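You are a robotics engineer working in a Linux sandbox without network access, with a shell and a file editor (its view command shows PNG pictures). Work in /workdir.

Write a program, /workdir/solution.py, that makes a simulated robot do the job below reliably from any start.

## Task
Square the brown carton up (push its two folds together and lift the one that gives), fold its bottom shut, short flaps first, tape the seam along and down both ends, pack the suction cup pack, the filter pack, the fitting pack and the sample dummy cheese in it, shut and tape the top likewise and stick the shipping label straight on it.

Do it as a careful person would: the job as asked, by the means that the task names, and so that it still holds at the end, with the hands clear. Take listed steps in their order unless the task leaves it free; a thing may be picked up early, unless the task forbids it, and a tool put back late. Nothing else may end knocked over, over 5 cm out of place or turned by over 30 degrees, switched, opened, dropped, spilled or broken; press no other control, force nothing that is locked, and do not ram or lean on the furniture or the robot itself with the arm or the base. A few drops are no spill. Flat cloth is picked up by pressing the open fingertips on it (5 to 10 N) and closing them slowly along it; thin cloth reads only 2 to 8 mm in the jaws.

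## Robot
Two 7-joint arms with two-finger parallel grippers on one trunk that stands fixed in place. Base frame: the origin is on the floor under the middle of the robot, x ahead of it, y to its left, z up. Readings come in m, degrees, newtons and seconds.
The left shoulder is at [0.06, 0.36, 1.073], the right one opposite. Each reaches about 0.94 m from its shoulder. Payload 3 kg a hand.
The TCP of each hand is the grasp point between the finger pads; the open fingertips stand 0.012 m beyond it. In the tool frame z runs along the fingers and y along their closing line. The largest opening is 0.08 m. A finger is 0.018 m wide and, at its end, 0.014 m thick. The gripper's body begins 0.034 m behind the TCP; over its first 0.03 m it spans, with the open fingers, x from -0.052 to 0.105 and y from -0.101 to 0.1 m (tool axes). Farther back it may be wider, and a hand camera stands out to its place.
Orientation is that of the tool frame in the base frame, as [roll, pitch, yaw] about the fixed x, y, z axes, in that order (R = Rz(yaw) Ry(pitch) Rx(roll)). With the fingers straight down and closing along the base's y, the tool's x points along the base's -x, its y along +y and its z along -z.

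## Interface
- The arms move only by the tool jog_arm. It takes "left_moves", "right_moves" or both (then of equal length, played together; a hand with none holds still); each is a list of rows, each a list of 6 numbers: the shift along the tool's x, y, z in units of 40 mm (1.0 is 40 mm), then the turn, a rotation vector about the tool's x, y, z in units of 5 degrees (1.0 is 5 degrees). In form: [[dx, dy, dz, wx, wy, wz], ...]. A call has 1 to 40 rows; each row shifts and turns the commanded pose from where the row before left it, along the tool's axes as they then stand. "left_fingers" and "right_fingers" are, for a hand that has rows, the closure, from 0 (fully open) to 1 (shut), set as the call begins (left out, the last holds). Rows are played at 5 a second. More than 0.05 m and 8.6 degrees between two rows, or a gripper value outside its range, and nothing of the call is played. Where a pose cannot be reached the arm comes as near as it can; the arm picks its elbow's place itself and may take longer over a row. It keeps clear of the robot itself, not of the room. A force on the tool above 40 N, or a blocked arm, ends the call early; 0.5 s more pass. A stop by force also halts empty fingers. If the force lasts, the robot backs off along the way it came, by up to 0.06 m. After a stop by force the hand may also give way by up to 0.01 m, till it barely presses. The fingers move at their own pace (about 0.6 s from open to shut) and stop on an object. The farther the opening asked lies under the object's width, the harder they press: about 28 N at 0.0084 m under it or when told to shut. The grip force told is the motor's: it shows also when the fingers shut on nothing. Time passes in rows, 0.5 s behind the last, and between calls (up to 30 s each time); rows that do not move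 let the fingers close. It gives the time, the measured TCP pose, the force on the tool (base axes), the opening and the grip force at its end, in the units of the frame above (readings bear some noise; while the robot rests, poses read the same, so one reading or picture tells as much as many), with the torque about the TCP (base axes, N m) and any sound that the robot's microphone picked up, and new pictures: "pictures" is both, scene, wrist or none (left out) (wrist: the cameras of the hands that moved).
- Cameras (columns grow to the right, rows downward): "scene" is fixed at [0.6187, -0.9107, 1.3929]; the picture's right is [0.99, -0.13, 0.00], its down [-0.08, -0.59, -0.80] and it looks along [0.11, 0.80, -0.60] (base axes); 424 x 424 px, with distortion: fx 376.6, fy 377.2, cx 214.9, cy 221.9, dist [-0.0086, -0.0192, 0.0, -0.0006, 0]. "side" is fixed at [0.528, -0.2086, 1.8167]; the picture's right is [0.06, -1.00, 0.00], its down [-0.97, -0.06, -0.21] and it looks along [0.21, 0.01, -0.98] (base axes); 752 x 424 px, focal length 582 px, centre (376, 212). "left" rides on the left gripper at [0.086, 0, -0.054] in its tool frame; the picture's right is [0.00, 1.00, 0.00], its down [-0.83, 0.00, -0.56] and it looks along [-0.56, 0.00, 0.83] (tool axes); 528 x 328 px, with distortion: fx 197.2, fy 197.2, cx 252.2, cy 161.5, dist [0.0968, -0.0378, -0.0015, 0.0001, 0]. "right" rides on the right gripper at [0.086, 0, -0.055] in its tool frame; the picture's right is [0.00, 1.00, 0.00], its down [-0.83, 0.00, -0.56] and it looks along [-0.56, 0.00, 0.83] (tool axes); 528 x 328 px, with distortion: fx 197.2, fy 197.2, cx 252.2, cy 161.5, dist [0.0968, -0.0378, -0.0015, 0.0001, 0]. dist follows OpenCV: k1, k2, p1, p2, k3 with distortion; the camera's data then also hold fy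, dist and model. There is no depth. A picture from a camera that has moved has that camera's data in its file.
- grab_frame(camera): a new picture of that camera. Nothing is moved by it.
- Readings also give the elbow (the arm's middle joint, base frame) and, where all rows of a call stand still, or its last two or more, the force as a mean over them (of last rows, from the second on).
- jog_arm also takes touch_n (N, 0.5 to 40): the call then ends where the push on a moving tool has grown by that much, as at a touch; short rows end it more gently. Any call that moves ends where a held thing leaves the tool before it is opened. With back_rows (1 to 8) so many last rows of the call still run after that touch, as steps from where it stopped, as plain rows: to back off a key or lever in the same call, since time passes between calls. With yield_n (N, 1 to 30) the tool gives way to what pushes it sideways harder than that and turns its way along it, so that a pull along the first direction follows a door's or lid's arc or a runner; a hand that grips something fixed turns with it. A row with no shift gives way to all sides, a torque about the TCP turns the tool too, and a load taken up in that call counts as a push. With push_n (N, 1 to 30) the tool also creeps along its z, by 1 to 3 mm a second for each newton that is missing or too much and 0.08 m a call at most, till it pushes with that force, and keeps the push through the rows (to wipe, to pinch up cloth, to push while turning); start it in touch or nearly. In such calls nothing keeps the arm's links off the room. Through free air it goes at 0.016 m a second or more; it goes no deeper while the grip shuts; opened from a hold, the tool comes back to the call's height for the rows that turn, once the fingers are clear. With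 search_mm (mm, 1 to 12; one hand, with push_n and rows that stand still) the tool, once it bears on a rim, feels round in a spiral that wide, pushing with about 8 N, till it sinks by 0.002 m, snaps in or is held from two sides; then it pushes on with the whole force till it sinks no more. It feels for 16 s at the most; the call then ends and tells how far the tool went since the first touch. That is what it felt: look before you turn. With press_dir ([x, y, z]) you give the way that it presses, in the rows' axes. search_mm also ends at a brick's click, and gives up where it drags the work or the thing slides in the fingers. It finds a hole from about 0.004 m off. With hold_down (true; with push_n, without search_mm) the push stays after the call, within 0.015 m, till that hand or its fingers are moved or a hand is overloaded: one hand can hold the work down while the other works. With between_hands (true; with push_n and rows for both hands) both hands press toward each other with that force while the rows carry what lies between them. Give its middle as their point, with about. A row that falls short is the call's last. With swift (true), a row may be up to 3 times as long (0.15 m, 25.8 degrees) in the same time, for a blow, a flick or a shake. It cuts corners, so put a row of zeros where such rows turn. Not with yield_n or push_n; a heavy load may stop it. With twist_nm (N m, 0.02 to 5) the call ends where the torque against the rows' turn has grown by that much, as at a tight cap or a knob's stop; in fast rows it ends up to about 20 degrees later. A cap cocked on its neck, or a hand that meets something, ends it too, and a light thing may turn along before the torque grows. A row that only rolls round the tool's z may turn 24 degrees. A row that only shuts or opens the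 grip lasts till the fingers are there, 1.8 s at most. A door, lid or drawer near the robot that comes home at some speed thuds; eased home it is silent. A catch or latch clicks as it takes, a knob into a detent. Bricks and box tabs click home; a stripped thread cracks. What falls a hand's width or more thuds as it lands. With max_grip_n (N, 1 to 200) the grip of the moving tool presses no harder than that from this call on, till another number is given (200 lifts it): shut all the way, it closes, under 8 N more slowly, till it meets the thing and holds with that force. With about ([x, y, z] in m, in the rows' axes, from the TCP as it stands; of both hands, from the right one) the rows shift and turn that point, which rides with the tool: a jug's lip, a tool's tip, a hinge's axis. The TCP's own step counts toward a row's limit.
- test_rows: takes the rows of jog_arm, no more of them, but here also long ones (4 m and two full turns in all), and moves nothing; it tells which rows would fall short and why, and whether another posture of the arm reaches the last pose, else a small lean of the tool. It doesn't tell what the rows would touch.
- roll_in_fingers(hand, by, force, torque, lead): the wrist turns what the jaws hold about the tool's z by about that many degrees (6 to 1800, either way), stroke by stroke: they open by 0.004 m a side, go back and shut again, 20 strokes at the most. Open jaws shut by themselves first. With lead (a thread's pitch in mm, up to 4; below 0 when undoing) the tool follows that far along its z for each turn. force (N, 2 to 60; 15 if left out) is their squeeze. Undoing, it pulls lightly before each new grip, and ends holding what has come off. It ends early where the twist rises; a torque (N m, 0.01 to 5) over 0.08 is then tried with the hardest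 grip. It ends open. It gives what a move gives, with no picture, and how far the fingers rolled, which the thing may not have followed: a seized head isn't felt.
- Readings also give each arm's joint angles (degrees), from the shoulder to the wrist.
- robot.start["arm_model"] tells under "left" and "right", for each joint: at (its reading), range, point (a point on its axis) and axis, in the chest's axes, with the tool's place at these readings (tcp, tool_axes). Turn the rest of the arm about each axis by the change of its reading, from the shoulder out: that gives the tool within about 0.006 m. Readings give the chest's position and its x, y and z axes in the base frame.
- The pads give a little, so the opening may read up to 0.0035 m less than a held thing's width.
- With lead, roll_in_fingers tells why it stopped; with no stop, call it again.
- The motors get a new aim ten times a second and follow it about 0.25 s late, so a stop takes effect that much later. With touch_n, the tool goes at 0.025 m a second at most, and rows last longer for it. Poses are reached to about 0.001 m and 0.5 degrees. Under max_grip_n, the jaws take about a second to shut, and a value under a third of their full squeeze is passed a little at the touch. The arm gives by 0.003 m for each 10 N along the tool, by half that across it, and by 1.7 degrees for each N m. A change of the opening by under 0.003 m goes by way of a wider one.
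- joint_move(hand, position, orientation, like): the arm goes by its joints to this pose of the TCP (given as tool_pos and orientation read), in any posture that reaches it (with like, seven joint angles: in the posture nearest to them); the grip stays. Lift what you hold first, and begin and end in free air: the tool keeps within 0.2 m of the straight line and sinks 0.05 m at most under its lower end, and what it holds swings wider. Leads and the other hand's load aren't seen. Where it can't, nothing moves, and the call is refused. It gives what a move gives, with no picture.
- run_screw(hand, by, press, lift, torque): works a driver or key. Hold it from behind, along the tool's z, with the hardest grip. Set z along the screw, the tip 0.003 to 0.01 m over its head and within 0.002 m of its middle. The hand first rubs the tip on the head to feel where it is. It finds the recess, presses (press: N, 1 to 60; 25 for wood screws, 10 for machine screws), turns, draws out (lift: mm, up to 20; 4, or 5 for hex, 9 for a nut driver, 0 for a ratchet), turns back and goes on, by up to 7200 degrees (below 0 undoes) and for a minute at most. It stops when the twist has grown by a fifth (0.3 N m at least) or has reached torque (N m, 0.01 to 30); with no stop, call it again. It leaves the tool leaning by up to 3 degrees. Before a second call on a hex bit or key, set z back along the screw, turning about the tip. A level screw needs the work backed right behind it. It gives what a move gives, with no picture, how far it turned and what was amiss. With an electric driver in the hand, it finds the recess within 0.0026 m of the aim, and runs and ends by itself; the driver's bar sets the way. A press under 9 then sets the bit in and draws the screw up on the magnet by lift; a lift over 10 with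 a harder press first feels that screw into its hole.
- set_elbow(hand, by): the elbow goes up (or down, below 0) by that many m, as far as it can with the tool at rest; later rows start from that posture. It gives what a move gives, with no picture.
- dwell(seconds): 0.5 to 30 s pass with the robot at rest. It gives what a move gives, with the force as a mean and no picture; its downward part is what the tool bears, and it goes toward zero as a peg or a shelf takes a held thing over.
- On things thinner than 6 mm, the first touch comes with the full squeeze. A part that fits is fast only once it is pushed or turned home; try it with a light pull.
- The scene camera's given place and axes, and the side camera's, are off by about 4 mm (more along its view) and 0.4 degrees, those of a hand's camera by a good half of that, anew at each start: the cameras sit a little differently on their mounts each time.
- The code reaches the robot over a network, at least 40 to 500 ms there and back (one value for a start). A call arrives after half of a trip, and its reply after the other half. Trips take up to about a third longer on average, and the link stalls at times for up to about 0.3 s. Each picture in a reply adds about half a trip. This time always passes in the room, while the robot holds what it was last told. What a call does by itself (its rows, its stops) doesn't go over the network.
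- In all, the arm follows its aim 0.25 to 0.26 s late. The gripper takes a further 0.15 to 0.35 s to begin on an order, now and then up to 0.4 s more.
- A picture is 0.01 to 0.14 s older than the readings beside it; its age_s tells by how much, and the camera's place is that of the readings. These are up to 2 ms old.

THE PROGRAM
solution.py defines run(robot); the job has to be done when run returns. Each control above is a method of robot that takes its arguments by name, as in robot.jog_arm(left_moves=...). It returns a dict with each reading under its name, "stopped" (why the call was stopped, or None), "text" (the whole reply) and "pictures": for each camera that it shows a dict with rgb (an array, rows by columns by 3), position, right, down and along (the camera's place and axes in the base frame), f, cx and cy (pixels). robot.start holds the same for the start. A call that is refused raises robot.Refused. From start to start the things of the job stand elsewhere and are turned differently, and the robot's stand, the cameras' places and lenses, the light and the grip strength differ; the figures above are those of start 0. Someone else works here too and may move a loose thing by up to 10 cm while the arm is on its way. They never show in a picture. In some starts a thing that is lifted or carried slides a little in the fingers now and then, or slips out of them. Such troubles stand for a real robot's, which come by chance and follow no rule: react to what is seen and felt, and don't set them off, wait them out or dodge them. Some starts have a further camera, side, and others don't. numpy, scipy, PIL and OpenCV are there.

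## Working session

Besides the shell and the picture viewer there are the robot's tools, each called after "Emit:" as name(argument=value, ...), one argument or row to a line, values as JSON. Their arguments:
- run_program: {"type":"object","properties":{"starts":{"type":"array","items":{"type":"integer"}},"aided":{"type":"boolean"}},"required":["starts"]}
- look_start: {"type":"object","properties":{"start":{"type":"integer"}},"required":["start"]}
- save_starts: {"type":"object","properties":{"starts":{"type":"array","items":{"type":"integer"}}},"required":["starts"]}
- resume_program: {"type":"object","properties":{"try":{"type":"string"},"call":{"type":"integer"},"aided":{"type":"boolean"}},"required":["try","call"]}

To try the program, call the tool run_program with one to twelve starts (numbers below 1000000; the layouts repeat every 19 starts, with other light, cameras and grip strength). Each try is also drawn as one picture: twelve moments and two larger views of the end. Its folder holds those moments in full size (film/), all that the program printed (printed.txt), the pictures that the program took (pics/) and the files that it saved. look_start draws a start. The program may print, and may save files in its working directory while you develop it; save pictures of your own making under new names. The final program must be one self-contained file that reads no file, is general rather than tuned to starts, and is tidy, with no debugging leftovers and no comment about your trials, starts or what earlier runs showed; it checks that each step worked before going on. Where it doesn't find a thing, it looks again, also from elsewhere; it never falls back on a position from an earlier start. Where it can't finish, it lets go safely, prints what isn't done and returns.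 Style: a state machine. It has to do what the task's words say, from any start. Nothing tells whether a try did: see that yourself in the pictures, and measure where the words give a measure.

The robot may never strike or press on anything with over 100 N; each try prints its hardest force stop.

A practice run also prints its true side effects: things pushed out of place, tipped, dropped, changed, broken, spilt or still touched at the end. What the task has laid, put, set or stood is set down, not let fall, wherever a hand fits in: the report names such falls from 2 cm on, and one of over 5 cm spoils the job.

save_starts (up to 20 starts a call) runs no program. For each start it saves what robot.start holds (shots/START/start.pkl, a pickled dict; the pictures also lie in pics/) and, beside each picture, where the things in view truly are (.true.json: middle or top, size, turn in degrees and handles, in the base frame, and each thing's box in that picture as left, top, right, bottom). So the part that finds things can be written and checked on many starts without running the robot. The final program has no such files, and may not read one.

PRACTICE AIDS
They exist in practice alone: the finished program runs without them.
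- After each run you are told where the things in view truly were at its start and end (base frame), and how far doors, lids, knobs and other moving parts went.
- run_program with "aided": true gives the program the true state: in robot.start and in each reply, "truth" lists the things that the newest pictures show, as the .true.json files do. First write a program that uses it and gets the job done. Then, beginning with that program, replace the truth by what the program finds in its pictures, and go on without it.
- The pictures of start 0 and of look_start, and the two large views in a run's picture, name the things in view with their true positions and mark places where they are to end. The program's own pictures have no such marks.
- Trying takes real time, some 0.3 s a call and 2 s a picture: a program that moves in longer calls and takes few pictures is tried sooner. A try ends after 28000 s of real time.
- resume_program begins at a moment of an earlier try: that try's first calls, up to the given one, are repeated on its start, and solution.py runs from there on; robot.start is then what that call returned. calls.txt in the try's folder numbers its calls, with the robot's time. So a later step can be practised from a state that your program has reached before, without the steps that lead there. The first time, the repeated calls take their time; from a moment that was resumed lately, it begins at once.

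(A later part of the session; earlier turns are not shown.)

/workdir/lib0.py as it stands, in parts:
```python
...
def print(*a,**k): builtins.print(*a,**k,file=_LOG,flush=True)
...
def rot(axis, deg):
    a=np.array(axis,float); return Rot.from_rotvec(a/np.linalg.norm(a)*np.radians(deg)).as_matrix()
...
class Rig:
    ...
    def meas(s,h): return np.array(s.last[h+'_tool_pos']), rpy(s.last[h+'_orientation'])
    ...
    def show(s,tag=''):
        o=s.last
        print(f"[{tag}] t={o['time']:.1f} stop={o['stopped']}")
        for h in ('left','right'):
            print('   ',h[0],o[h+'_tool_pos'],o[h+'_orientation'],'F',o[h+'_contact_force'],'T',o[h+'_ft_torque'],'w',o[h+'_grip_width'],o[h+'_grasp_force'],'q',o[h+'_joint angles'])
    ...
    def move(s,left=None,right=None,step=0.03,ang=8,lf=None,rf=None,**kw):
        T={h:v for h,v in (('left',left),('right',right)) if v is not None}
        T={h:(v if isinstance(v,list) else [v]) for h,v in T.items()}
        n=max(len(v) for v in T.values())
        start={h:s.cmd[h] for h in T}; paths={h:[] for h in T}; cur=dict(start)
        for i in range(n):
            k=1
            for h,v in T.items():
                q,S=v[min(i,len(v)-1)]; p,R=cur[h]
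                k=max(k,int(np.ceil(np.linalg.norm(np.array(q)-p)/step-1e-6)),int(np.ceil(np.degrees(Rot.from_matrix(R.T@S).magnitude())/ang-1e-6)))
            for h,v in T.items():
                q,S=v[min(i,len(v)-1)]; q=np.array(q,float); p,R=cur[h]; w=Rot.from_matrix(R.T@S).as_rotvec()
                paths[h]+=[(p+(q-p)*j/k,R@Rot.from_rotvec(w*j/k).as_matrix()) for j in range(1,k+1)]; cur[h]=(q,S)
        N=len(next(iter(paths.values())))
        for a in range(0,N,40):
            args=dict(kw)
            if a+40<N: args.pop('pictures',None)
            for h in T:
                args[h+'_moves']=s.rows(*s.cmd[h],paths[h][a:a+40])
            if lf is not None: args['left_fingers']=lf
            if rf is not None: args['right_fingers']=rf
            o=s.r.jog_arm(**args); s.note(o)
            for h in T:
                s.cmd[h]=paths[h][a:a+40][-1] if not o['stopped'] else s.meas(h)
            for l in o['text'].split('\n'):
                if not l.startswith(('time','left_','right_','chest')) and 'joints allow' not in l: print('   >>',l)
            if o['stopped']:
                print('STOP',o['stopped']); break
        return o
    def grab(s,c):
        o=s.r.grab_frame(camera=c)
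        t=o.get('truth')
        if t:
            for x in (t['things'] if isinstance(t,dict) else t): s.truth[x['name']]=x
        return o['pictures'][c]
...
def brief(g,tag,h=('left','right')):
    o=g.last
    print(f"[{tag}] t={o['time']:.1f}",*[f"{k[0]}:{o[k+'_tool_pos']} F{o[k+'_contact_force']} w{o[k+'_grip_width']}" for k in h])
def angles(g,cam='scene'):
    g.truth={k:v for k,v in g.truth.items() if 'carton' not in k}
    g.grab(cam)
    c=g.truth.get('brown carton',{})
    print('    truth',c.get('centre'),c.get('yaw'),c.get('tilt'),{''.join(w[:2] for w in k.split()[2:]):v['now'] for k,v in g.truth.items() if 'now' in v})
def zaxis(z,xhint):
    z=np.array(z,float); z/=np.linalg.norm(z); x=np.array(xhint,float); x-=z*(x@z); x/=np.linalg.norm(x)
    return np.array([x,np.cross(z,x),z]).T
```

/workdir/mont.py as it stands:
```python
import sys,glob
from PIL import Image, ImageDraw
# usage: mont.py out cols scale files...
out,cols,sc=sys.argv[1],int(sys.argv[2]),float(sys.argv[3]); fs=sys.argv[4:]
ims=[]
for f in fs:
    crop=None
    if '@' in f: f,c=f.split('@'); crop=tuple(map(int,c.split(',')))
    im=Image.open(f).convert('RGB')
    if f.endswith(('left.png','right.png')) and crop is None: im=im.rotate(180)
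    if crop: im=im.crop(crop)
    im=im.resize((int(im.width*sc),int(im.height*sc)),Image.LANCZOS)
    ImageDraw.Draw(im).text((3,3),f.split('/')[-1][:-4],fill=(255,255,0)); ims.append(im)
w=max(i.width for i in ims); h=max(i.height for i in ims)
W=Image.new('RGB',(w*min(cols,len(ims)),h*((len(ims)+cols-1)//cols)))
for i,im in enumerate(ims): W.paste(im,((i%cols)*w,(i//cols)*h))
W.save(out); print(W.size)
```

```bash
cd /workdir; R=$(ls -d runs/* | tail -1); cat $R/log.txt; python3 mont.py v/a.png 3 1 $(ls $R/pics/*_scene.png | grep -v 000_ | sed -n '2p;7p;10p;14p') $(ls $R/pics/*_left.png | tail -1) $(ls $R/pics/*_right.png | tail -1)
```

```text
[at] t=3.9 stop=None
    l [0.6666, -0.0085, 0.7548] [179.9, 20.0, 89.0] F [-0.2, -0.3, 0.0] T [0.0, -0.03, 0.01] w 0.048 0.0 q [11.9, 53.9, 19.7, 92.5, 5.8, 27.6, -73.2]
    r [0.6593, -0.411, 0.7553] [-179.9, -0.1, -91.1] F [-0.6, 0.7, 0.9] T [-0.03, 0.05, 0.0] w 0.048 0.1 q [-5.9, 39.3, 1.0, 113.4, -1.5, 27.2, -92.7]
   >> stopped in row 13 (right hand): the force on the tool changed by as much as was asked; the commanded pose now lies on the row's line, as far along as the tool got
STOP stopped in row 13 (right hand): the force on the tool changed by as much as was asked; the commanded pose now lies on the row's line, as far along as the tool got
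[touch] t=7.2 l:[0.6676, -0.0047, 0.7545] F[0.0, 2.2, -0.2] w0.048 r:[0.6605, -0.385, 0.7531] F[-0.6, -1.1, 0.4] w0.048
    truth [0.666, -0.121, 0.743] -91.0 1 {'riwa': 2.0, 'lewa': 2.0, 'bawa': 178.0, 'ribofl': -0.0, 'ritofl': 0.0, 'lebofl': 0.0, 'letofl': 0.0, 'babofl': 0.0, 'batofl': 0.0}
[5] t=9.4 l:[0.6674, -0.0046, 0.7545] F[0.0, -0.5, -0.2] w0.048 r:[0.6602, -0.3833, 0.7683] F[0.0, 0.7, -0.3] w0.048
    truth [0.665, -0.122, 0.742] -91.0 0 {'riwa': 2.0, 'lewa': 2.0, 'bawa': 178.0, 'ribofl': -0.0, 'ritofl': 0.1, 'letofl': 0.0, 'lebofl': 0.0, 'babofl': 0.0, 'batofl': 0.0}
[10] t=11.4 l:[0.6675, -0.0045, 0.7545] F[0.2, -0.5, 0.0] w0.048 r:[0.6612, -0.3814, 0.7805] F[0.9, -0.1, -0.1] w0.048
    truth [0.665, -0.122, 0.742] -91.0 0 {'riwa': 2.0, 'lewa': 2.0, 'bawa': 178.0, 'ritofl': 0.1, 'letofl': 0.0, 'lebofl': 0.0, 'ribofl': -0.0, 'batofl': 0.0, 'babofl': 0.0}
[15] t=13.4 l:[0.6675, -0.0046, 0.7545] F[0.0, 0.2, 1.2] w0.048 r:[0.6615, -0.3787, 0.7945] F[-0.8, -0.9, -0.3] w0.048
    truth [0.665, -0.122, 0.742] -91.0 0 {'lewa': 2.0, 'riwa': 2.0, 'bawa': 178.0, 'letofl': 0.0, 'lebofl': 0.0, 'ritofl': 0.1, 'ribofl': -0.0, 'batofl': 0.0, 'babofl': 0.0}
[20] t=15.3 l:[0.6675, -0.0046, 0.7545] F[0.2, 0.3, 0.3] w0.048 r:[0.6612, -0.3735, 0.8075] F[0.3, 0.7, 0.6] w0.048
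    truth [0.665, -0.122, 0.742] -91.0 0 {'lewa': 2.0, 'riwa': 2.0, 'bawa': 178.0, 'letofl': 0.0, 'lebofl': 0.0, 'ritofl': 0.1, 'ribofl': -0.0, 'batofl': 0.0, 'babofl': 0.0}
[30] t=17.5 l:[0.6674, -0.0045, 0.7545] F[1.5, 0.3, -0.3] w0.048 r:[0.6608, -0.3625, 0.831] F[1.1, -0.5, -0.3] w0.048
    truth [0.665, -0.122, 0.742] -91.0 0 {'lewa': 2.0, 'riwa': 2.0, 'letofl': 0.0, 'lebofl': 0.0, 'bawa': 178.0, 'ribofl': -0.0, 'ritofl': 0.1, 'frtofl': 0.1, 'frbofl': -0.0}
[40] t=19.6 l:[0.6675, -0.0046, 0.7545] F[0.3, 0.5, -0.3] w0.048 r:[0.661, -0.3466, 0.8519] F[0.4, -0.6, -0.5] w0.048
    truth [0.665, -0.122, 0.742] -91.0 0 {'lewa': 2.0, 'riwa': 2.0, 'letofl': 0.0, 'lebofl': 0.0, 'bawa': 178.0, 'ribofl': -0.0, 'ritofl': 0.1, 'frtofl': 0.1, 'frbofl': -0.0}
[50] t=21.8 l:[0.6674, -0.0045, 0.7545] F[0.4, -0.2, -0.2] w0.048 r:[0.6618, -0.3259, 0.8712] F[1.0, -0.1, 0.0] w0.048
    truth [0.665, -0.122, 0.742] -91.0 0 {'lewa': 2.0, 'letofl': 0.0, 'lebofl': 0.0, 'riwa': 2.0, 'bawa': 178.0, 'frtofl': 0.1, 'frbofl': -0.0, 'ritofl': 0.1, 'ribofl': -0.0}
[60] t=23.9 l:[0.6675, -0.0045, 0.7545] F[0.0, 0.0, -0.1] w0.048 r:[0.6614, -0.3048, 0.8869] F[-0.7, 0.2, 0.4] w0.048
    truth [0.665, -0.122, 0.742] -91.0 0 {'lewa': 2.0, 'letofl': 0.0, 'lebofl': 0.0, 'bawa': 178.0, 'riwa': 2.0, 'frtofl': 0.1, 'frbofl': -0.0, 'babofl': 0.0, 'ribofl': -0.0}
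[back] t=27.1 l:[0.6675, -0.0046, 0.7545] F[-0.4, -0.3, -0.3] w0.048 r:[0.6608, -0.3245, 0.8871] F[0.1, 0.4, 0.2] w0.048
    truth [0.665, -0.122, 0.742] -91.0 0 {'lewa': 2.0, 'letofl': 0.0, 'lebofl': 0.0, 'riwa': 2.0, 'bawa': 178.0, 'frtofl': 0.1, 'frbofl': -0.0, 'ribofl': -0.0, 'ritofl': 0.1}
[back] t=29.1 l:[0.6675, -0.0046, 0.7545] F[1.0, -0.4, 0.1] w0.048 r:[0.6607, -0.3447, 0.8858] F[0.0, 0.2, 0.5] w0.048
    truth [0.665, -0.122, 0.742] -91.0 0 {'lewa': 2.0, 'letofl': 0.0, 'lebofl': 0.0, 'frtofl': 0.1, 'frbofl': -0.0, 'riwa': 2.0, 'bawa': 178.0, 'ribofl': -0.0, 'ritofl': 0.1}
[back] t=31.0 l:[0.6675, -0.0046, 0.7545] F[0.2, -0.2, -0.7] w0.048 r:[0.661, -0.3635, 0.8857] F[0.8, -0.5, 0.5] w0.048
    truth [0.665, -0.122, 0.742] -91.0 0 {'lewa': 2.0, 'letofl': 0.0, 'lebofl': 0.0, 'frtofl': 0.1, 'frbofl': -0.0, 'riwa': 2.0, 'bawa': 178.0, 'ribofl': -0.0, 'ritofl': 0.1}
    truth [0.665, -0.122, 0.742] -91.0 0 {'lewa': 2.0, 'letofl': 0.0, 'lebofl': 0.0, 'frtofl': 0.1, 'frbofl': -0.0, 'riwa': 2.0, 'bawa': 178.0, 'ribofl': -0.0, 'ritofl': 0.1}
(1584, 848)
```

View /workdir/v/a.png

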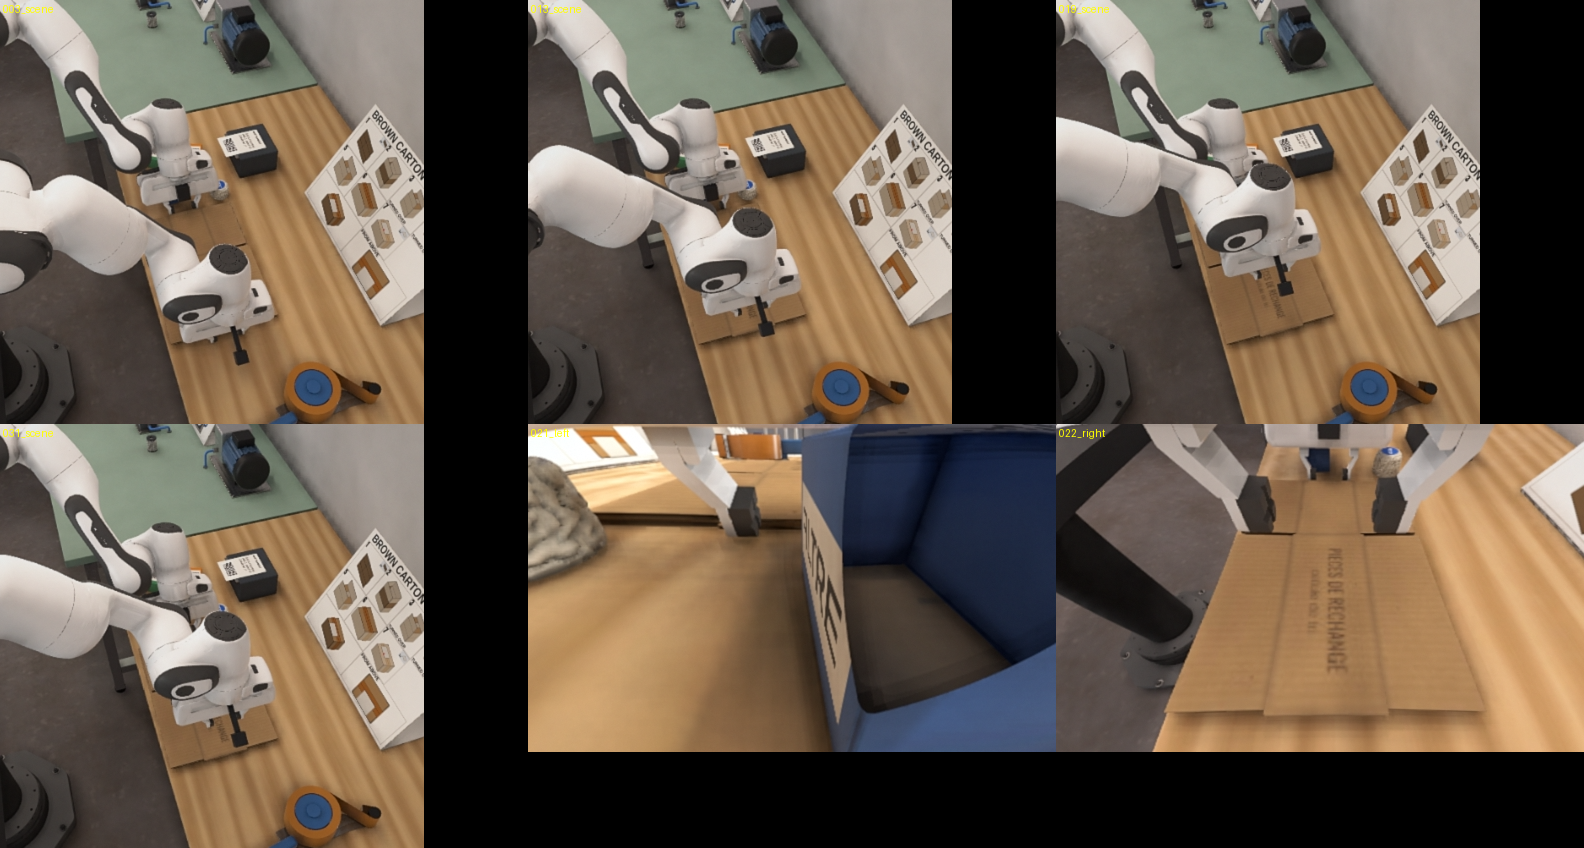

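```bash
cd /workdir; cat > e1.py <<'EOF'
def run(robot):
    g=Rig(robot)
    c=g.truth['brown carton']; u=rot(Z,c['yaw'])@X; v=np.cross(Z,u); c0=np.array(c['centre']); c0[2]=.74
    P=lambda a,b,z: c0+a*u+b*v+z*Z
    RL=zaxis(-Z,-u); t=np.radians(20); RR=zaxis(-Z*np.cos(t)-u*np.sin(t),-u)
    pl=P(-.105-.014,0,.015); pr=P(.255+.022,0,.017)
    g.move(left=[(pl+.12*Z,RL),(pl+.02*Z,RL),(pl,RL)],right=[(pr+.12*Z,RR),(pr+.02*Z,RR),(pr,RR)],lf=.4,rf=.4); g.show('at')
    pd=list(RR.T@-u)
    g.move(right=[(pr,RR)]*12,push_n=10,press_dir=pd); g.cmd['right']=g.meas('right'); brief(g,'touch'); angles(g)
    for k in range(3):
        p=g.cmd['right'][0]
        g.move(right=[(p+.012*Z-.001*(k+1)*u,RR)],step=.002,push_n=8,press_dir=pd); g.cmd['right']=g.meas('right'); brief(g,k); angles(g)
    p0=g.meas('right')[0]; th0=np.radians(g.truth['brown carton left wall']['now'])
    for th in (25,35,45,55):
        t=np.radians(th)
        g.move(right=[(p0-u*.15*(np.cos(th0)-np.cos(t))+Z*.15*(np.sin(t)-np.sin(th0)),RR)]*3,step=.01); brief(g,th); angles(g)
    g.grab('side'); g.grab('left'); g.grab('right')
    p=g.cmd['right'][0]
    for k in range(3):
        p=p+.02*u
        g.move(right=[(p,RR)]*3,step=.01); brief(g,'back'); angles(g)
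    robot.dwell(seconds=5); angles(g)
EOF
python3 - <<'EOF'
s=open('/workdir/lib0.py').read()
s=s.replace("""{''.join(w[:2] for w in k.split()[2:]):v['now'] for k,v in g.truth.items() if 'now' in v})""","""*sorted(''.join(w[0] for w in k.split()[2:4])+'='+str(round(v['now'])) for k,v in g.truth.items() if 'now' in v))""")
s=s.replace("if not l.startswith(('time','left_','right_','chest'))","if not l.startswith(('time','left_','right_','chest','stopped'))").replace("print('STOP',o['stopped'])","print('STOP',o['stopped'][:90])")
open('/workdir/lib0.py','w').write(s)
EOF
cat lib0.py e1.py > solution.py
```

```text
(no output)
```

Emit:
run_program(
  starts=[2],
  aided=true,
)

```text
start 2: the program ran to its end; ended at 38 s after 28 calls; force stops 0; side effects: none; picture: runs/007_start2/film.png
truly, at the start (base frame, m): brown carton middle [0.665, -0.135, 0.742], turned -91.0 degrees; suction cup pack middle [0.629, 0.198, 0.758], turned 148.0 degrees; brown carton inside top [0.623, -0.134, 0.818], turned -91.0 degrees; filter pack middle [0.646, 0.057, 0.76], turned 95.0 degrees; fitting pack middle [0.74, 0.186, 0.754], turned 160.0 degrees; sample dummy cheese middle [0.776, 0.021, 0.758], turned -95.0 degrees; shipping label middle [0.87, 0.115, 0.815], turned -90.0 degrees; brown carton back bottom flap middle [0.576, -0.283, 0.751], turned to 0.0 degrees (shut 90.0, open 0.0); brown carton right bottom flap middle [0.579, -0.313, 0.744], turned to -0.0 degrees (shut 90.0, open 0.0); brown carton front bottom flap middle [0.579, -0.133, 0.742], turned to 0.0 degrees (shut 90.0, open 0.0); brown carton left bottom flap middle [0.584, -0.103, 0.748], turned to 0.0 degrees (shut 90.0, open 0.0); brown carton back wall middle [0.662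, -0.285, 0.751], turned to 178.0 degrees (shut 90.0, open 0.0); brown carton right wall middle [0.662, -0.315, 0.744], turned to 2.0 degrees (shut 90.0, open 0.0); brown carton left wall middle [0.666, -0.105, 0.748], turned to 2.0 degrees (shut 90.0, open 0.0); brown carton back top flap middle [0.749, -0.287, 0.751], turned to 0.0 degrees (shut 90.0, open 0.0); brown carton right top flap middle [0.744, -0.317, 0.744], turned to -0.0 degrees (shut 90.0, open 0.0)
truly, at the end (base frame, m): brown carton middle [0.665, -0.137, 0.742], turned -91.0 degrees; suction cup pack middle [0.629, 0.198, 0.758], turned 148.0 degrees; filter pack middle [0.646, 0.057, 0.76], turned 95.0 degrees; fitting pack middle [0.74, 0.186, 0.754], turned 160.0 degrees; sample dummy cheese middle [0.776, 0.021, 0.758], turned -95.0 degrees; shipping label middle [0.87, 0.115, 0.815], turned -90.0 degrees; brown carton left wall middle [0.666, -0.105, 0.757], turned to 8.6 degrees (shut 90.0, open 0.0); brown carton left top flap middle [0.748, -0.107, 0.757], turned to 0.0 degrees (shut 90.0, open 0.0); brown carton left bottom flap middle [0.583, -0.104, 0.757], turned to 0.0 degrees (shut 90.0, open 0.0); brown carton front top flap middle [0.752, -0.138, 0.742], turned to -0.0 degrees (shut 90.0, open 0.0); brown carton front bottom flap middle [0.579, -0.135, 0.742], turned to -0.0 degrees (shut 90.0, open 0.0); brown carton right wall middle [0.663, -0.316, 0.753], turned to 8.6 degrees (shut 90.0, open 0.0); brown carton back wall middle [0.663, -0.285, 0.768], turned to 171.4 degrees (shut 90.0, open 0.0); brown carton right bottom flap middle [0.58, -0.315, 0.753], turned to -0.1 degrees (shut 90.0, open 0.0); brown carton right top flap middle [0.745, -0.317, 0.753], turned to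 -0.1 degrees (shut 90.0, open 0.0); brown carton back bottom flap middle [0.577, -0.284, 0.768], turned to 0.0 degrees (shut 90.0, open 0.0)
truly, parts that move: brown carton back bottom flap turns from 90 (shut) to 0 (open) degrees: 0 at the start, 0 to 0 on the way, 0 at the end; brown carton right bottom flap turns from 90 (shut) to 0 (open) degrees: -0 at the start, -0.1 to -0 on the way, -0.1 at the end; brown carton front bottom flap turns from 90 (shut) to 0 (open) degrees: 0 at the start, 0 to 0 on the way, -0 at the end; brown carton left bottom flap turns from 90 (shut) to 0 (open) degrees: 0 at the start, 0 to 0 on the way, 0 at the end; brown carton back wall turns from 90 (shut) to 0 (open) degrees: 178 at the start, 135.9 to 178 on the way, 171.4 at the end; brown carton right wall turns from 90 (shut) to 0 (open) degrees: 2 at the start, 2 to 44.2 on the way, 8.6 at the end; brown carton left wall turns from 90 (shut) to 0 (open) degrees: 2 at the start, 2 to 44.2 on the way, 8.6 at the end; brown carton back top flap turns from 90 (shut) to 0 (open) degrees: 0 at the start, 0 to 0 on the way, 0 at the end
```

```bash
cd /workdir; R=$(ls -d runs/* | tail -1); cat $R/log.txt; python3 mont.py v/a.png 3 1 $(ls $R/pics/*_scene.png | grep -v 000_ | sed -n '4p;8p;12p')
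```

```text
[at] t=4.2 stop=None
    l [0.6672, -0.0153, 0.7544] [-179.8, -0.1, 89.3] F [-0.1, -0.2, -0.2] T [-0.01, -0.02, 0.01] w 0.048 0.0 q [20.3, 56.0, 14.1, 82.2, -16.9, 44.1, -50.0]
    r [0.6595, -0.4114, 0.7576] [-179.8, -20.1, 89.1] F [-0.8, 0.6, -0.1] T [-0.02, 0.04, 0.0] w 0.048 0.1 q [-7.7, 40.5, -0.3, 109.1, 33.9, 38.1, 54.6]
[touch] t=7.4 l:[0.6685, -0.0104, 0.7545] F[-0.3, 9.9, 1.3] w0.048 r:[0.66, -0.3908, 0.7588] F[-0.4, -10.8, -1.1] w0.048
    truth [0.666, -0.124, 0.742] -91.0 0 bb=0 bt=0 bw=178 fb=0 ft=0 lb=0 lt=0 lw=2
[0] t=9.9 l:[0.6685, -0.0107, 0.7545] F[0.2, 8.8, 0.6] w0.048 r:[0.6599, -0.3907, 0.7707] F[-0.5, -8.7, 0.1] w0.048
    truth [0.666, -0.124, 0.745] -91.0 2 bb=0 bt=0 bw=178 fb=0 ft=0 lb=0 lt=0 lw=2
[1] t=12.7 l:[0.6685, -0.0107, 0.7544] F[-0.3, 8.5, 1.1] w0.048 r:[0.6603, -0.3901, 0.7827] F[-0.6, -8.3, 0.1] w0.048
    truth [0.666, -0.124, 0.749] -91.0 4 bb=0 bt=0 bw=178 fb=0 ft=0 lb=0 lt=0 lw=2
[2] t=15.2 l:[0.6684, -0.0107, 0.7544] F[-0.4, 8.0, 1.4] w0.048 r:[0.6606, -0.3889, 0.7946] F[0.7, -8.3, 1.0] w0.048
    truth [0.666, -0.124, 0.752] -91.0 6 bb=0 bt=0 bw=178 fb=0 ft=0 lb=0 lt=0 lw=2
[25] t=18.0 l:[0.6686, -0.0094, 0.7544] F[-0.4, 9.6, 1.3] w0.048 r:[0.6611, -0.3755, 0.8547] F[0.9, -10.3, 3.1] w0.048
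    truth [0.667, -0.12, 0.77] -91.0 15 bb=0 bt=0 bw=178 fb=0 ft=0 lb=0 lt=0 lw=2
[35] t=20.2 l:[0.669, -0.0083, 0.7541] F[-0.5, 13.9, 0.4] w0.048 r:[0.6608, -0.3662, 0.879] F[-0.6, -14.5, 5.0] w0.048
    truth [0.667, -0.117, 0.777] -91.0 20 bb=0 bt=0 bw=178 fb=0 ft=0 lb=0 lt=0 lw=2
[45] t=22.3 l:[0.6677, -0.0131, 0.7538] F[-0.4, 3.4, -0.2] w0.048 r:[0.6608, -0.3442, 0.8962] F[-0.4, -4.4, 0.9] w0.048
    truth [0.665, -0.128, 0.758] -91.0 9 bb=0 bt=0 bw=142 fb=0 ft=0 lb=0 lt=0 lw=38 rb=0
[55] t=24.5 l:[0.6692, -0.0101, 0.7557] F[-2.1, 10.6, 2.4] w0.048 r:[0.661, -0.3276, 0.9151] F[0.2, -10.0, 2.1] w0.048
    truth [0.667, -0.127, 0.762] -91.0 11 bb=0 bt=0 bw=136 fb=0 ft=0 lb=0 lt=0 lw=44 rb=0
[back] t=27.6 l:[0.6675, -0.0147, 0.7552] F[0.9, 1.8, 2.5] w0.048 r:[0.6603, -0.3421, 0.9135] F[0.7, -2.2, 0.7] w0.048
    truth [0.665, -0.128, 0.767] -91.0 14 bw=146 fb=0 ft=0 lb=0 lt=0 lw=34 rb=0 rt=0 rw=34
[back] t=29.5 l:[0.6673, -0.0152, 0.7547] F[-0.7, -0.5, 0.2] w0.048 r:[0.6608, -0.3613, 0.9127] F[0.5, 0.7, -1.2] w0.048
    truth [0.665, -0.137, 0.742] -91.0 0 bb=0 bt=0 bw=171 fb=0 ft=0 lb=0 lt=0 lw=9 rb=0 rw=9
[back] t=31.5 l:[0.6673, -0.0152, 0.7548] F[-0.7, -0.6, 0.0] w0.048 r:[0.6594, -0.3823, 0.9114] F[0.5, -0.1, 0.1] w0.048
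    truth [0.665, -0.137, 0.742] -91.0 0 bb=0 bw=171 fb=0 ft=0 lb=0 lt=0 lw=9 rb=0 rt=0 rw=9
    truth [0.665, -0.137, 0.742] -91.0 0 bb=0 bw=171 fb=0 ft=0 lb=0 lt=0 lw=9 rb=0 rt=0 rw=9
(1272, 424)
```

View /workdir/v/a.png

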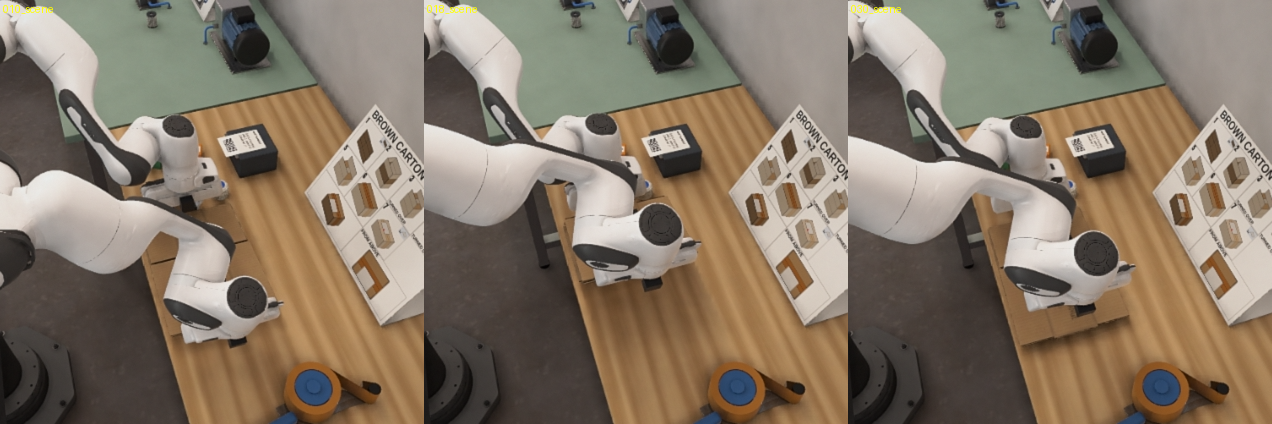

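```bash
cd /workdir
cat > kin.py <<'EOF'
import numpy as np
from scipy.spatial.transform import Rotation as Rot
np.set_printoptions(precision=3, suppress=True, linewidth=160)
X,Y,Z=np.eye(3)
DOWN=np.diag([-1.,1,-1])
def rot(axis, deg):
    a=np.array(axis,float); return Rot.from_rotvec(a/np.linalg.norm(a)*np.radians(deg)).as_matrix()
def zaxis(z,xhint):
    z=np.array(z,float); z/=np.linalg.norm(z); x=np.array(xhint,float); x=x-z*(x@z); x/=np.linalg.norm(x)
    return np.array([x,np.cross(z,x),z]).T
import pickle
M=pickle.load(open('/workdir/shots/0/start.pkl','rb'))['arm_model']
def rv(a,t):
    K=np.array([[0,-a[2],a[1]],[a[2],0,-a[0]],[-a[1],a[0],0]]); return np.eye(3)+np.sin(t)*K+(1-np.cos(t))*K@K
class Arm:
    def __init__(s,h):
        m=M[h]; s.at=np.array(m['at']); s.lim=np.array(m['range']); s.P=np.array(m['point'])+[0,0,1.073]
        s.A=np.array(m['axis']); s.A/=np.linalg.norm(s.A,axis=1)[:,None]; s.tcp=np.array(m['tcp'])+[0,0,1.073]; s.R0=Rot.from_matrix(np.array(m['tool_axes']).T).as_matrix()
    def fk(s,q):
        R=np.eye(3); t=np.zeros(3); P=[];A=[]
        for i in range(7):
            P.append(R@s.P[i]+t); A.append(R@s.A[i])
            r=rv(s.A[i],np.radians(q[i]-s.at[i])); t=t+R@(s.P[i]-r@s.P[i]); R=R@r
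        return R@s.tcp+t,R@s.R0,np.array(P),np.array(A)
    def ik(s,p,R,q,it=60,center=0.3):
        q=np.array(q,float); mid=s.lim.mean(1); half=(s.lim[:,1]-s.lim[:,0])/2
        for k in range(it):
            pp,RR,P,A=s.fk(q)
            e=np.r_[p-pp,0.3*Rot.from_matrix(R@RR.T).as_rotvec()]
            J=np.r_[np.cross(A,pp-P).T,0.3*A.T]
            Ji=J.T@np.linalg.inv(J@J.T+1e-4*np.eye(6))
            g=-center*((q-mid)/half)**5*(k<it-8)
            d=Ji@e+(np.eye(7)-np.linalg.pinv(J)@J)@g
            d*=min(1,0.2/max(1e-9,abs(d).max()))
            q=np.clip(q+np.degrees(d),s.lim[:,0],s.lim[:,1])
        pp,RR,P,A=s.fk(q)
        return q,np.linalg.norm(p-pp)+0.3*Rot.from_matrix(R@RR.T).magnitude()
    def margin(s,q): return np.minimum(q-s.lim[:,0],s.lim[:,1]-q)
    def follow(s,poses,q=None,n=6,show=True):
        q=s.at.copy() if q is None else q; out=[]
        for p,R in poses:
            p0,R0,_,_=s.fk(q); w=Rot.from_matrix(R0.T@R).as_rotvec(); worst=0; mm=999
            for j in range(1,n+1):
                q,e=s.ik(p0+(np.array(p)-p0)*j/n,R0@Rot.from_rotvec(w*j/n).as_matrix(),q,it=22); worst=max(worst,e); mm=min(mm,s.margin(q).min())
            out.append((q,worst,mm))
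            if show: print('  ',np.array(p),'q',np.round(q).astype(int),'err %.3f'%worst,'margin %.0f'%mm,'j',s.margin(q).argmin()+1,'elbow',np.round(s.fk(q)[2][3],2))
        return out
L,Rr=Arm('left'),Arm('right')
EOF
python3 - <<'EOF'
from kin import *
p,R,_,_=Rr.fk([-7.7, 40.5, -0.3, 109.1, 33.9, 38.1, 54.6]); print(p,Rot.from_matrix(R).as_euler('xyz',degrees=True))
p,R,_,_=L.fk([17.5, 30.0, 6.3, 116.4, 164.1, 40.8, -28.1]); print(p,Rot.from_matrix(R).as_euler('xyz',degrees=True))
for y0 in (-.15,-.28):
  print('y0',y0)
  for name,arm,s,dy,z in (('L',L,1,.09,.742),('R',Rr,-1,-.09,.89)):
    print(name)
    Rd=zaxis(-Z,s*Y); Rh=zaxis(X,s*Y)
    arm.follow([([.55,y0+dy,1.0],Rd),([.50,y0+dy,.9],Rh),([.53,y0+dy,z],Rh),([.57,y0+dy,.95],rot(Y,45)@Rh),([.6+(z-.742),y0+dy,.98],Rd)])
EOF
python3 - <<'EOF'
# table near edge across starts: project x=const lines on side pictures
import pickle,numpy as np,cv2
from PIL import Image
W=Image.new('RGB',(300*5,330*4))
for s in range(19):
    d=pickle.load(open(f'/workdir/shots/{s}/start.pkl','rb')); c=d['pictures']['side']
    xs=np.arange(1.3,.4,-.003); ys=np.arange(.45,-.95,-.003)
    P=np.stack(np.meshgrid(xs,ys,indexing='ij')+(np.full((len(xs),len(ys)),.74),),-1)-c['position']
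    z=P@c['along']; u=P@c['right']/z*c['f']+c['cx']; v=P@c['down']/z*c['f']+c['cy']
    im=cv2.remap(c['rgb'],u.astype('f4'),v.astype('f4'),cv2.INTER_LINEAR)
    for x in (.5,.6,.9): im[int((1.3-x)/.003)]=(0,255,255)
    for y in (0,-.5): im[:,int((.45-y)/.003)]=(0,255,255)
    if s==0: W=Image.new('RGB',(im.shape[1]*4,im.shape[0]*5))
    cv2.putText(im,str(s),(5,25),0,.9,(255,255,0),2)
    W.paste(Image.fromarray(im),((s%4)*im.shape[1],(s//4)*im.shape[0]))
W=W.resize((W.width*5//6,W.height*5//6)); W.save('/workdir/v/a.png')
EOF
```

```text
[ 0.66  -0.412  0.758] [-179.917  -20.104   89.114]
[0.679 0.066 0.892] [-116.633  -52.957 -102.788]
y0 -0.15
L
   [ 0.55 -0.06  1.  ] q [ 25  21  18 101  -8  58 -45] err 0.000 margin 43 j 4 elbow [0.22 0.26 1.34]
   [ 0.5  -0.06  0.9 ] q [  64   30   -5  127 -117   77   71] err 0.000 margin 47 j 5 elbow [0.17 0.16 1.3 ]
   [ 0.53  -0.06   0.742] q [  67   57  -11  109 -116   76   81] err 0.000 margin 38 j 7 elbow [0.19 0.08 1.18]
   [ 0.57 -0.06  0.95] q [ 51  21 -11 117 -75  25  18] err 0.000 margin 41 j 4 elbow [0.19 0.22 1.34]
   [ 0.6  -0.06  0.98] q [ 27  29  13  92  -7  60 -48] err 0.000 margin 58 j 2 elbow [0.25 0.24 1.31]
R
   [ 0.55 -0.24  1.  ] q [ 11  -2   3 132   0  50 -76] err 0.000 margin 31 j 4 elbow [ 0.13 -0.34  1.39]
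   [ 0.5  -0.24  0.9 ] q [  10   13   15  163 -155   88   85] err 0.000 margin 9 j 5 elbow [ 0.2  -0.31  1.36]
   [ 0.53 -0.24  0.89] q [  40   17  -14  158 -154   83   91] err 0.000 margin 9 j 5 elbow [ 0.2  -0.27  1.35]
   [ 0.57 -0.24  0.95] q [  17    4   -9  136 -130    7   47] err 0.000 margin 7 j 5 elbow [ 0.16 -0.34  1.38]
   [ 0.748 -0.24   0.98 ] q [  0  32  13  88  -8  61 -76] err 0.000 margin 34 j 2 elbow [ 0.3  -0.34  1.3 ]
y0 -0.28
L
   [ 0.55 -0.19  1.  ] q [ 34  40  21  73 -14  70 -35] err 0.000 margin 45 j 2 elbow [0.26 0.19 1.26]
   [ 0.5  -0.19  0.9 ] q [  80   44  -17  103 -103   68   61] err 0.000 margin 55 j 2 elbow [0.13 0.09 1.24]
   [ 0.53  -0.19   0.742] q [  77   69  -18   84 -101   67   68] err 0.000 margin 30 j 2 elbow [0.16 0.05 1.11]
   [ 0.57 -0.19  0.95] q [ 57  35  -7  95 -60  35   8] err 0.000 margin 38 j 2 elbow [0.2  0.16 1.29]
   [ 0.6  -0.19  0.98] q [ 37  49  15  58 -12  74 -40] err 0.000 margin 50 j 2 elbow [0.28 0.17 1.22]
R
   [ 0.55 -0.37  1.  ] q [  5  -5  -6 135  -1  49 -91] err 0.000 margin 31 j 4 elbow [ 0.12 -0.36  1.39]
   [ 0.5  -0.37  0.9 ] q [  1  33  -5 174  -2 -33 -89] err 0.707 margin 0 j 4 elbow [ 0.3  -0.36  1.29]
   [ 0.53 -0.37  0.89] q [ -17   34    7  174  -10  -33 -100] err 0.724 margin 0 j 4 elbow [ 0.3  -0.42  1.29]
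   [ 0.57 -0.37  0.95] q [-18   6  17 158   1 -29 -93] err 0.006 margin 0 j 6 elbow [ 0.17 -0.37  1.38]
   [ 0.748 -0.37   0.98 ] q [ -4  29   3  91  -2  60 -90] err 0.000 margin 20 j 2 elbow [ 0.29 -0.37  1.31]
```

View /workdir/v/a.png

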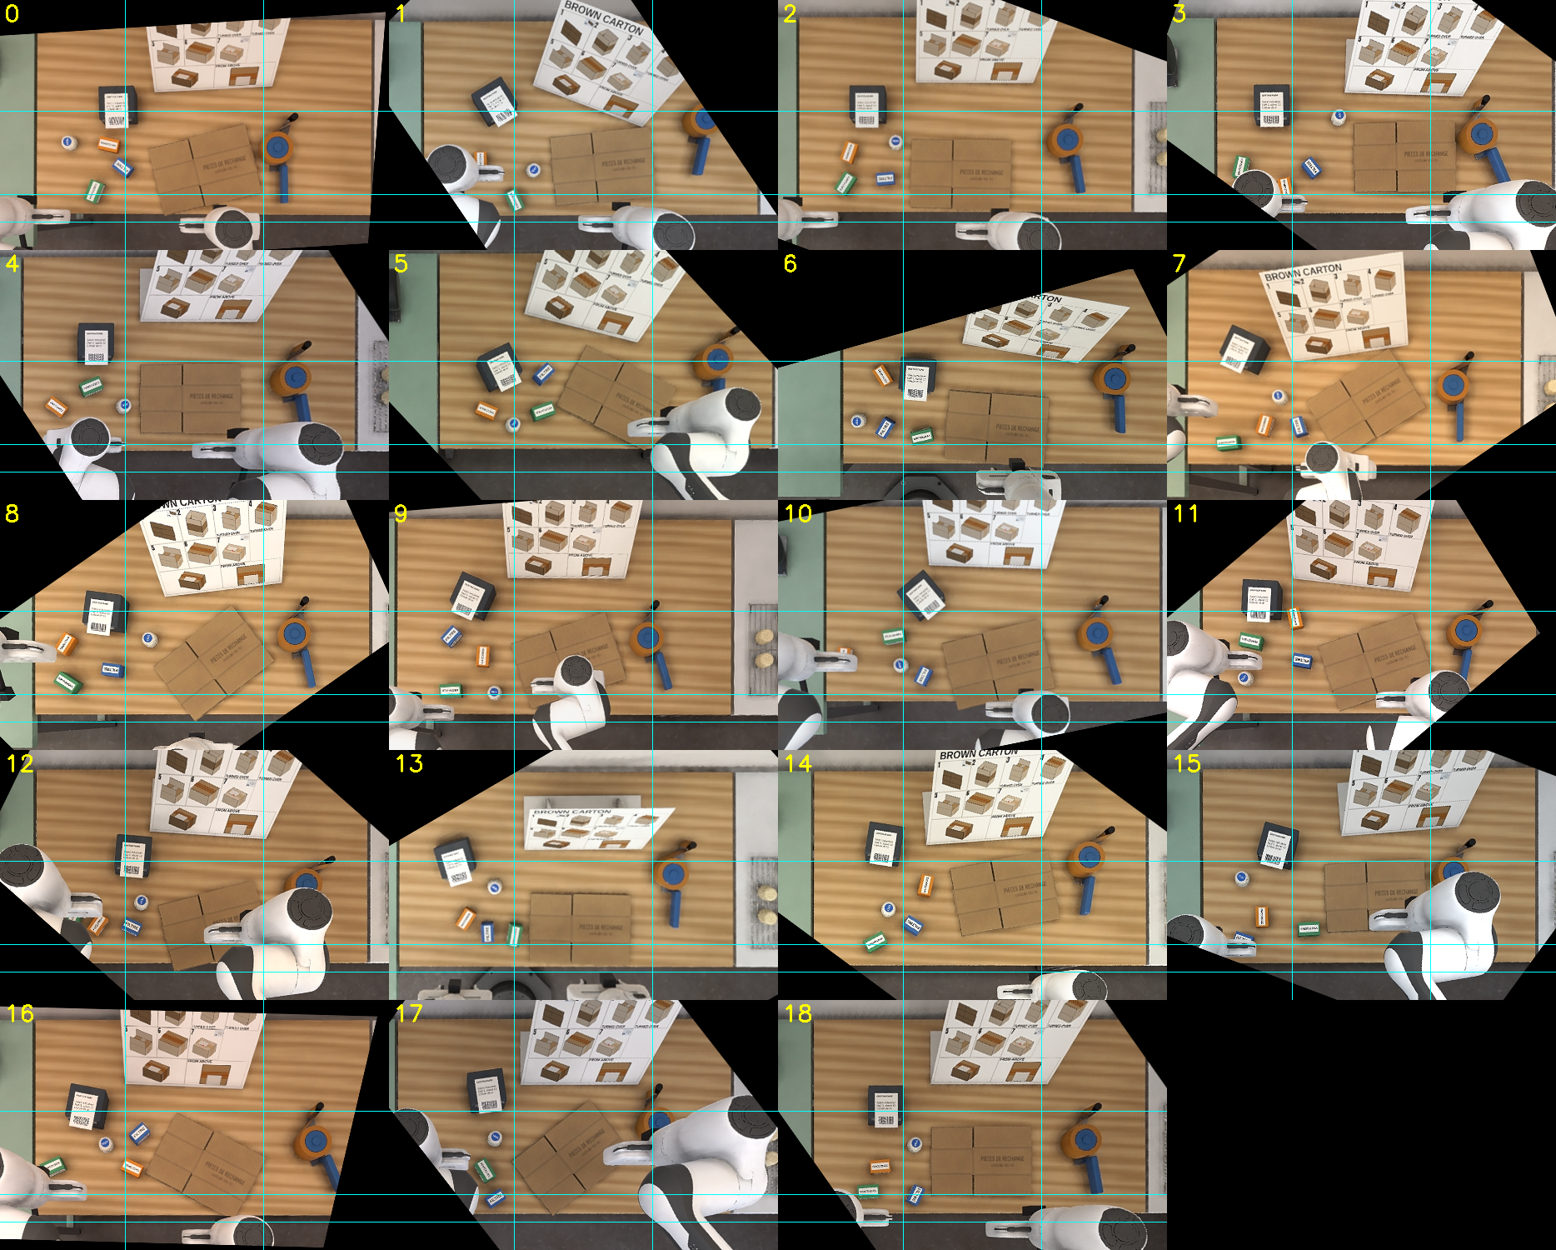

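```bash
cd /workdir; cat > camu.py <<'EOF'
import numpy as np, cv2, json
def load(f):
    c=json.load(open(f[:-4]+'.json')); c={k:(np.array(v) if isinstance(v,list) else v) for k,v in c.items()}
    c['rgb']=cv2.imread(f)[:,:,::-1].copy(); return c
def project(c,P):
    P=np.asarray(P,float)-c['position']; z=P@c['along']; x=P@c['right']/z; y=P@c['down']/z
    if 'dist' in c:
        k1,k2,p1,p2,k3=c['dist']; r=np.minimum(x*x+y*y,2.6); d=1+k1*r+k2*r*r+k3*r**3
        x,y=x*d+2*p1*x*y+p2*(r+2*x*x),y*d+p1*(r+2*y*y)+2*p2*x*y
    return np.stack([x*c['f']+c['cx'],y*c.get('fy',c['f'])+c['cy']],-1)
def plane(c,o,ex,ey,xr,yr,res):
    xs=np.arange(*xr,res); ys=np.arange(yr[1],yr[0],-res)
    P=np.array(o)+xs[None,:,None]*np.array(ex)+ys[:,None,None]*np.array(ey)
    uv=project(c,P).astype('f4'); return cv2.remap(c['rgb'],uv[...,0],uv[...,1],cv2.INTER_CUBIC)
def grid(im,xr,yr,res,step=.02):
    im=im.copy()
    for x in np.arange(np.ceil(xr[0]/step)*step,xr[1],step):
        i=int(round((x-xr[0])/res)); im[::3,min(i,im.shape[1]-1)]=(0,255,255); cv2.putText(im,'%d'%round(x*1000),(i+1,10),0,.35,(255,255,255))
    for y in np.arange(np.ceil(yr[0]/step)*step,yr[1],step):
        i=int(round((yr[1]-y)/res)); im[min(i,im.shape[0]-1),::3]=(0,255,255); cv2.putText(im,'%d'%round(y*1000),(1,i-2),0,.35,(255,255,255))
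    return im
EOF
python3 - <<'EOF'
from camu import *
from kin import rot,Z,X,Y
a=rot(Z,1)@X; b=rot(Z,1)@Y
xr,yr=(-.08,.27),(-.05,.11); res=.00045
out=[]
for f,z in (('runs/004_start0/pics/002_right.png',.794),('runs/004_start0/pics/002_right.png',.743),('shots/0/pics/000_side.png',.794),('runs/004_start0/pics/005_right.png',.794)):
    out.append(grid(plane(load(f),[.629,-.557,z],a,b,xr,yr,res),xr,yr,res))
cv2.imwrite('v/a.png',np.vstack([np.hstack(out[:2]),np.hstack(out[2:])])[:,:,::-1])
EOF
```

```text
(no output)
```

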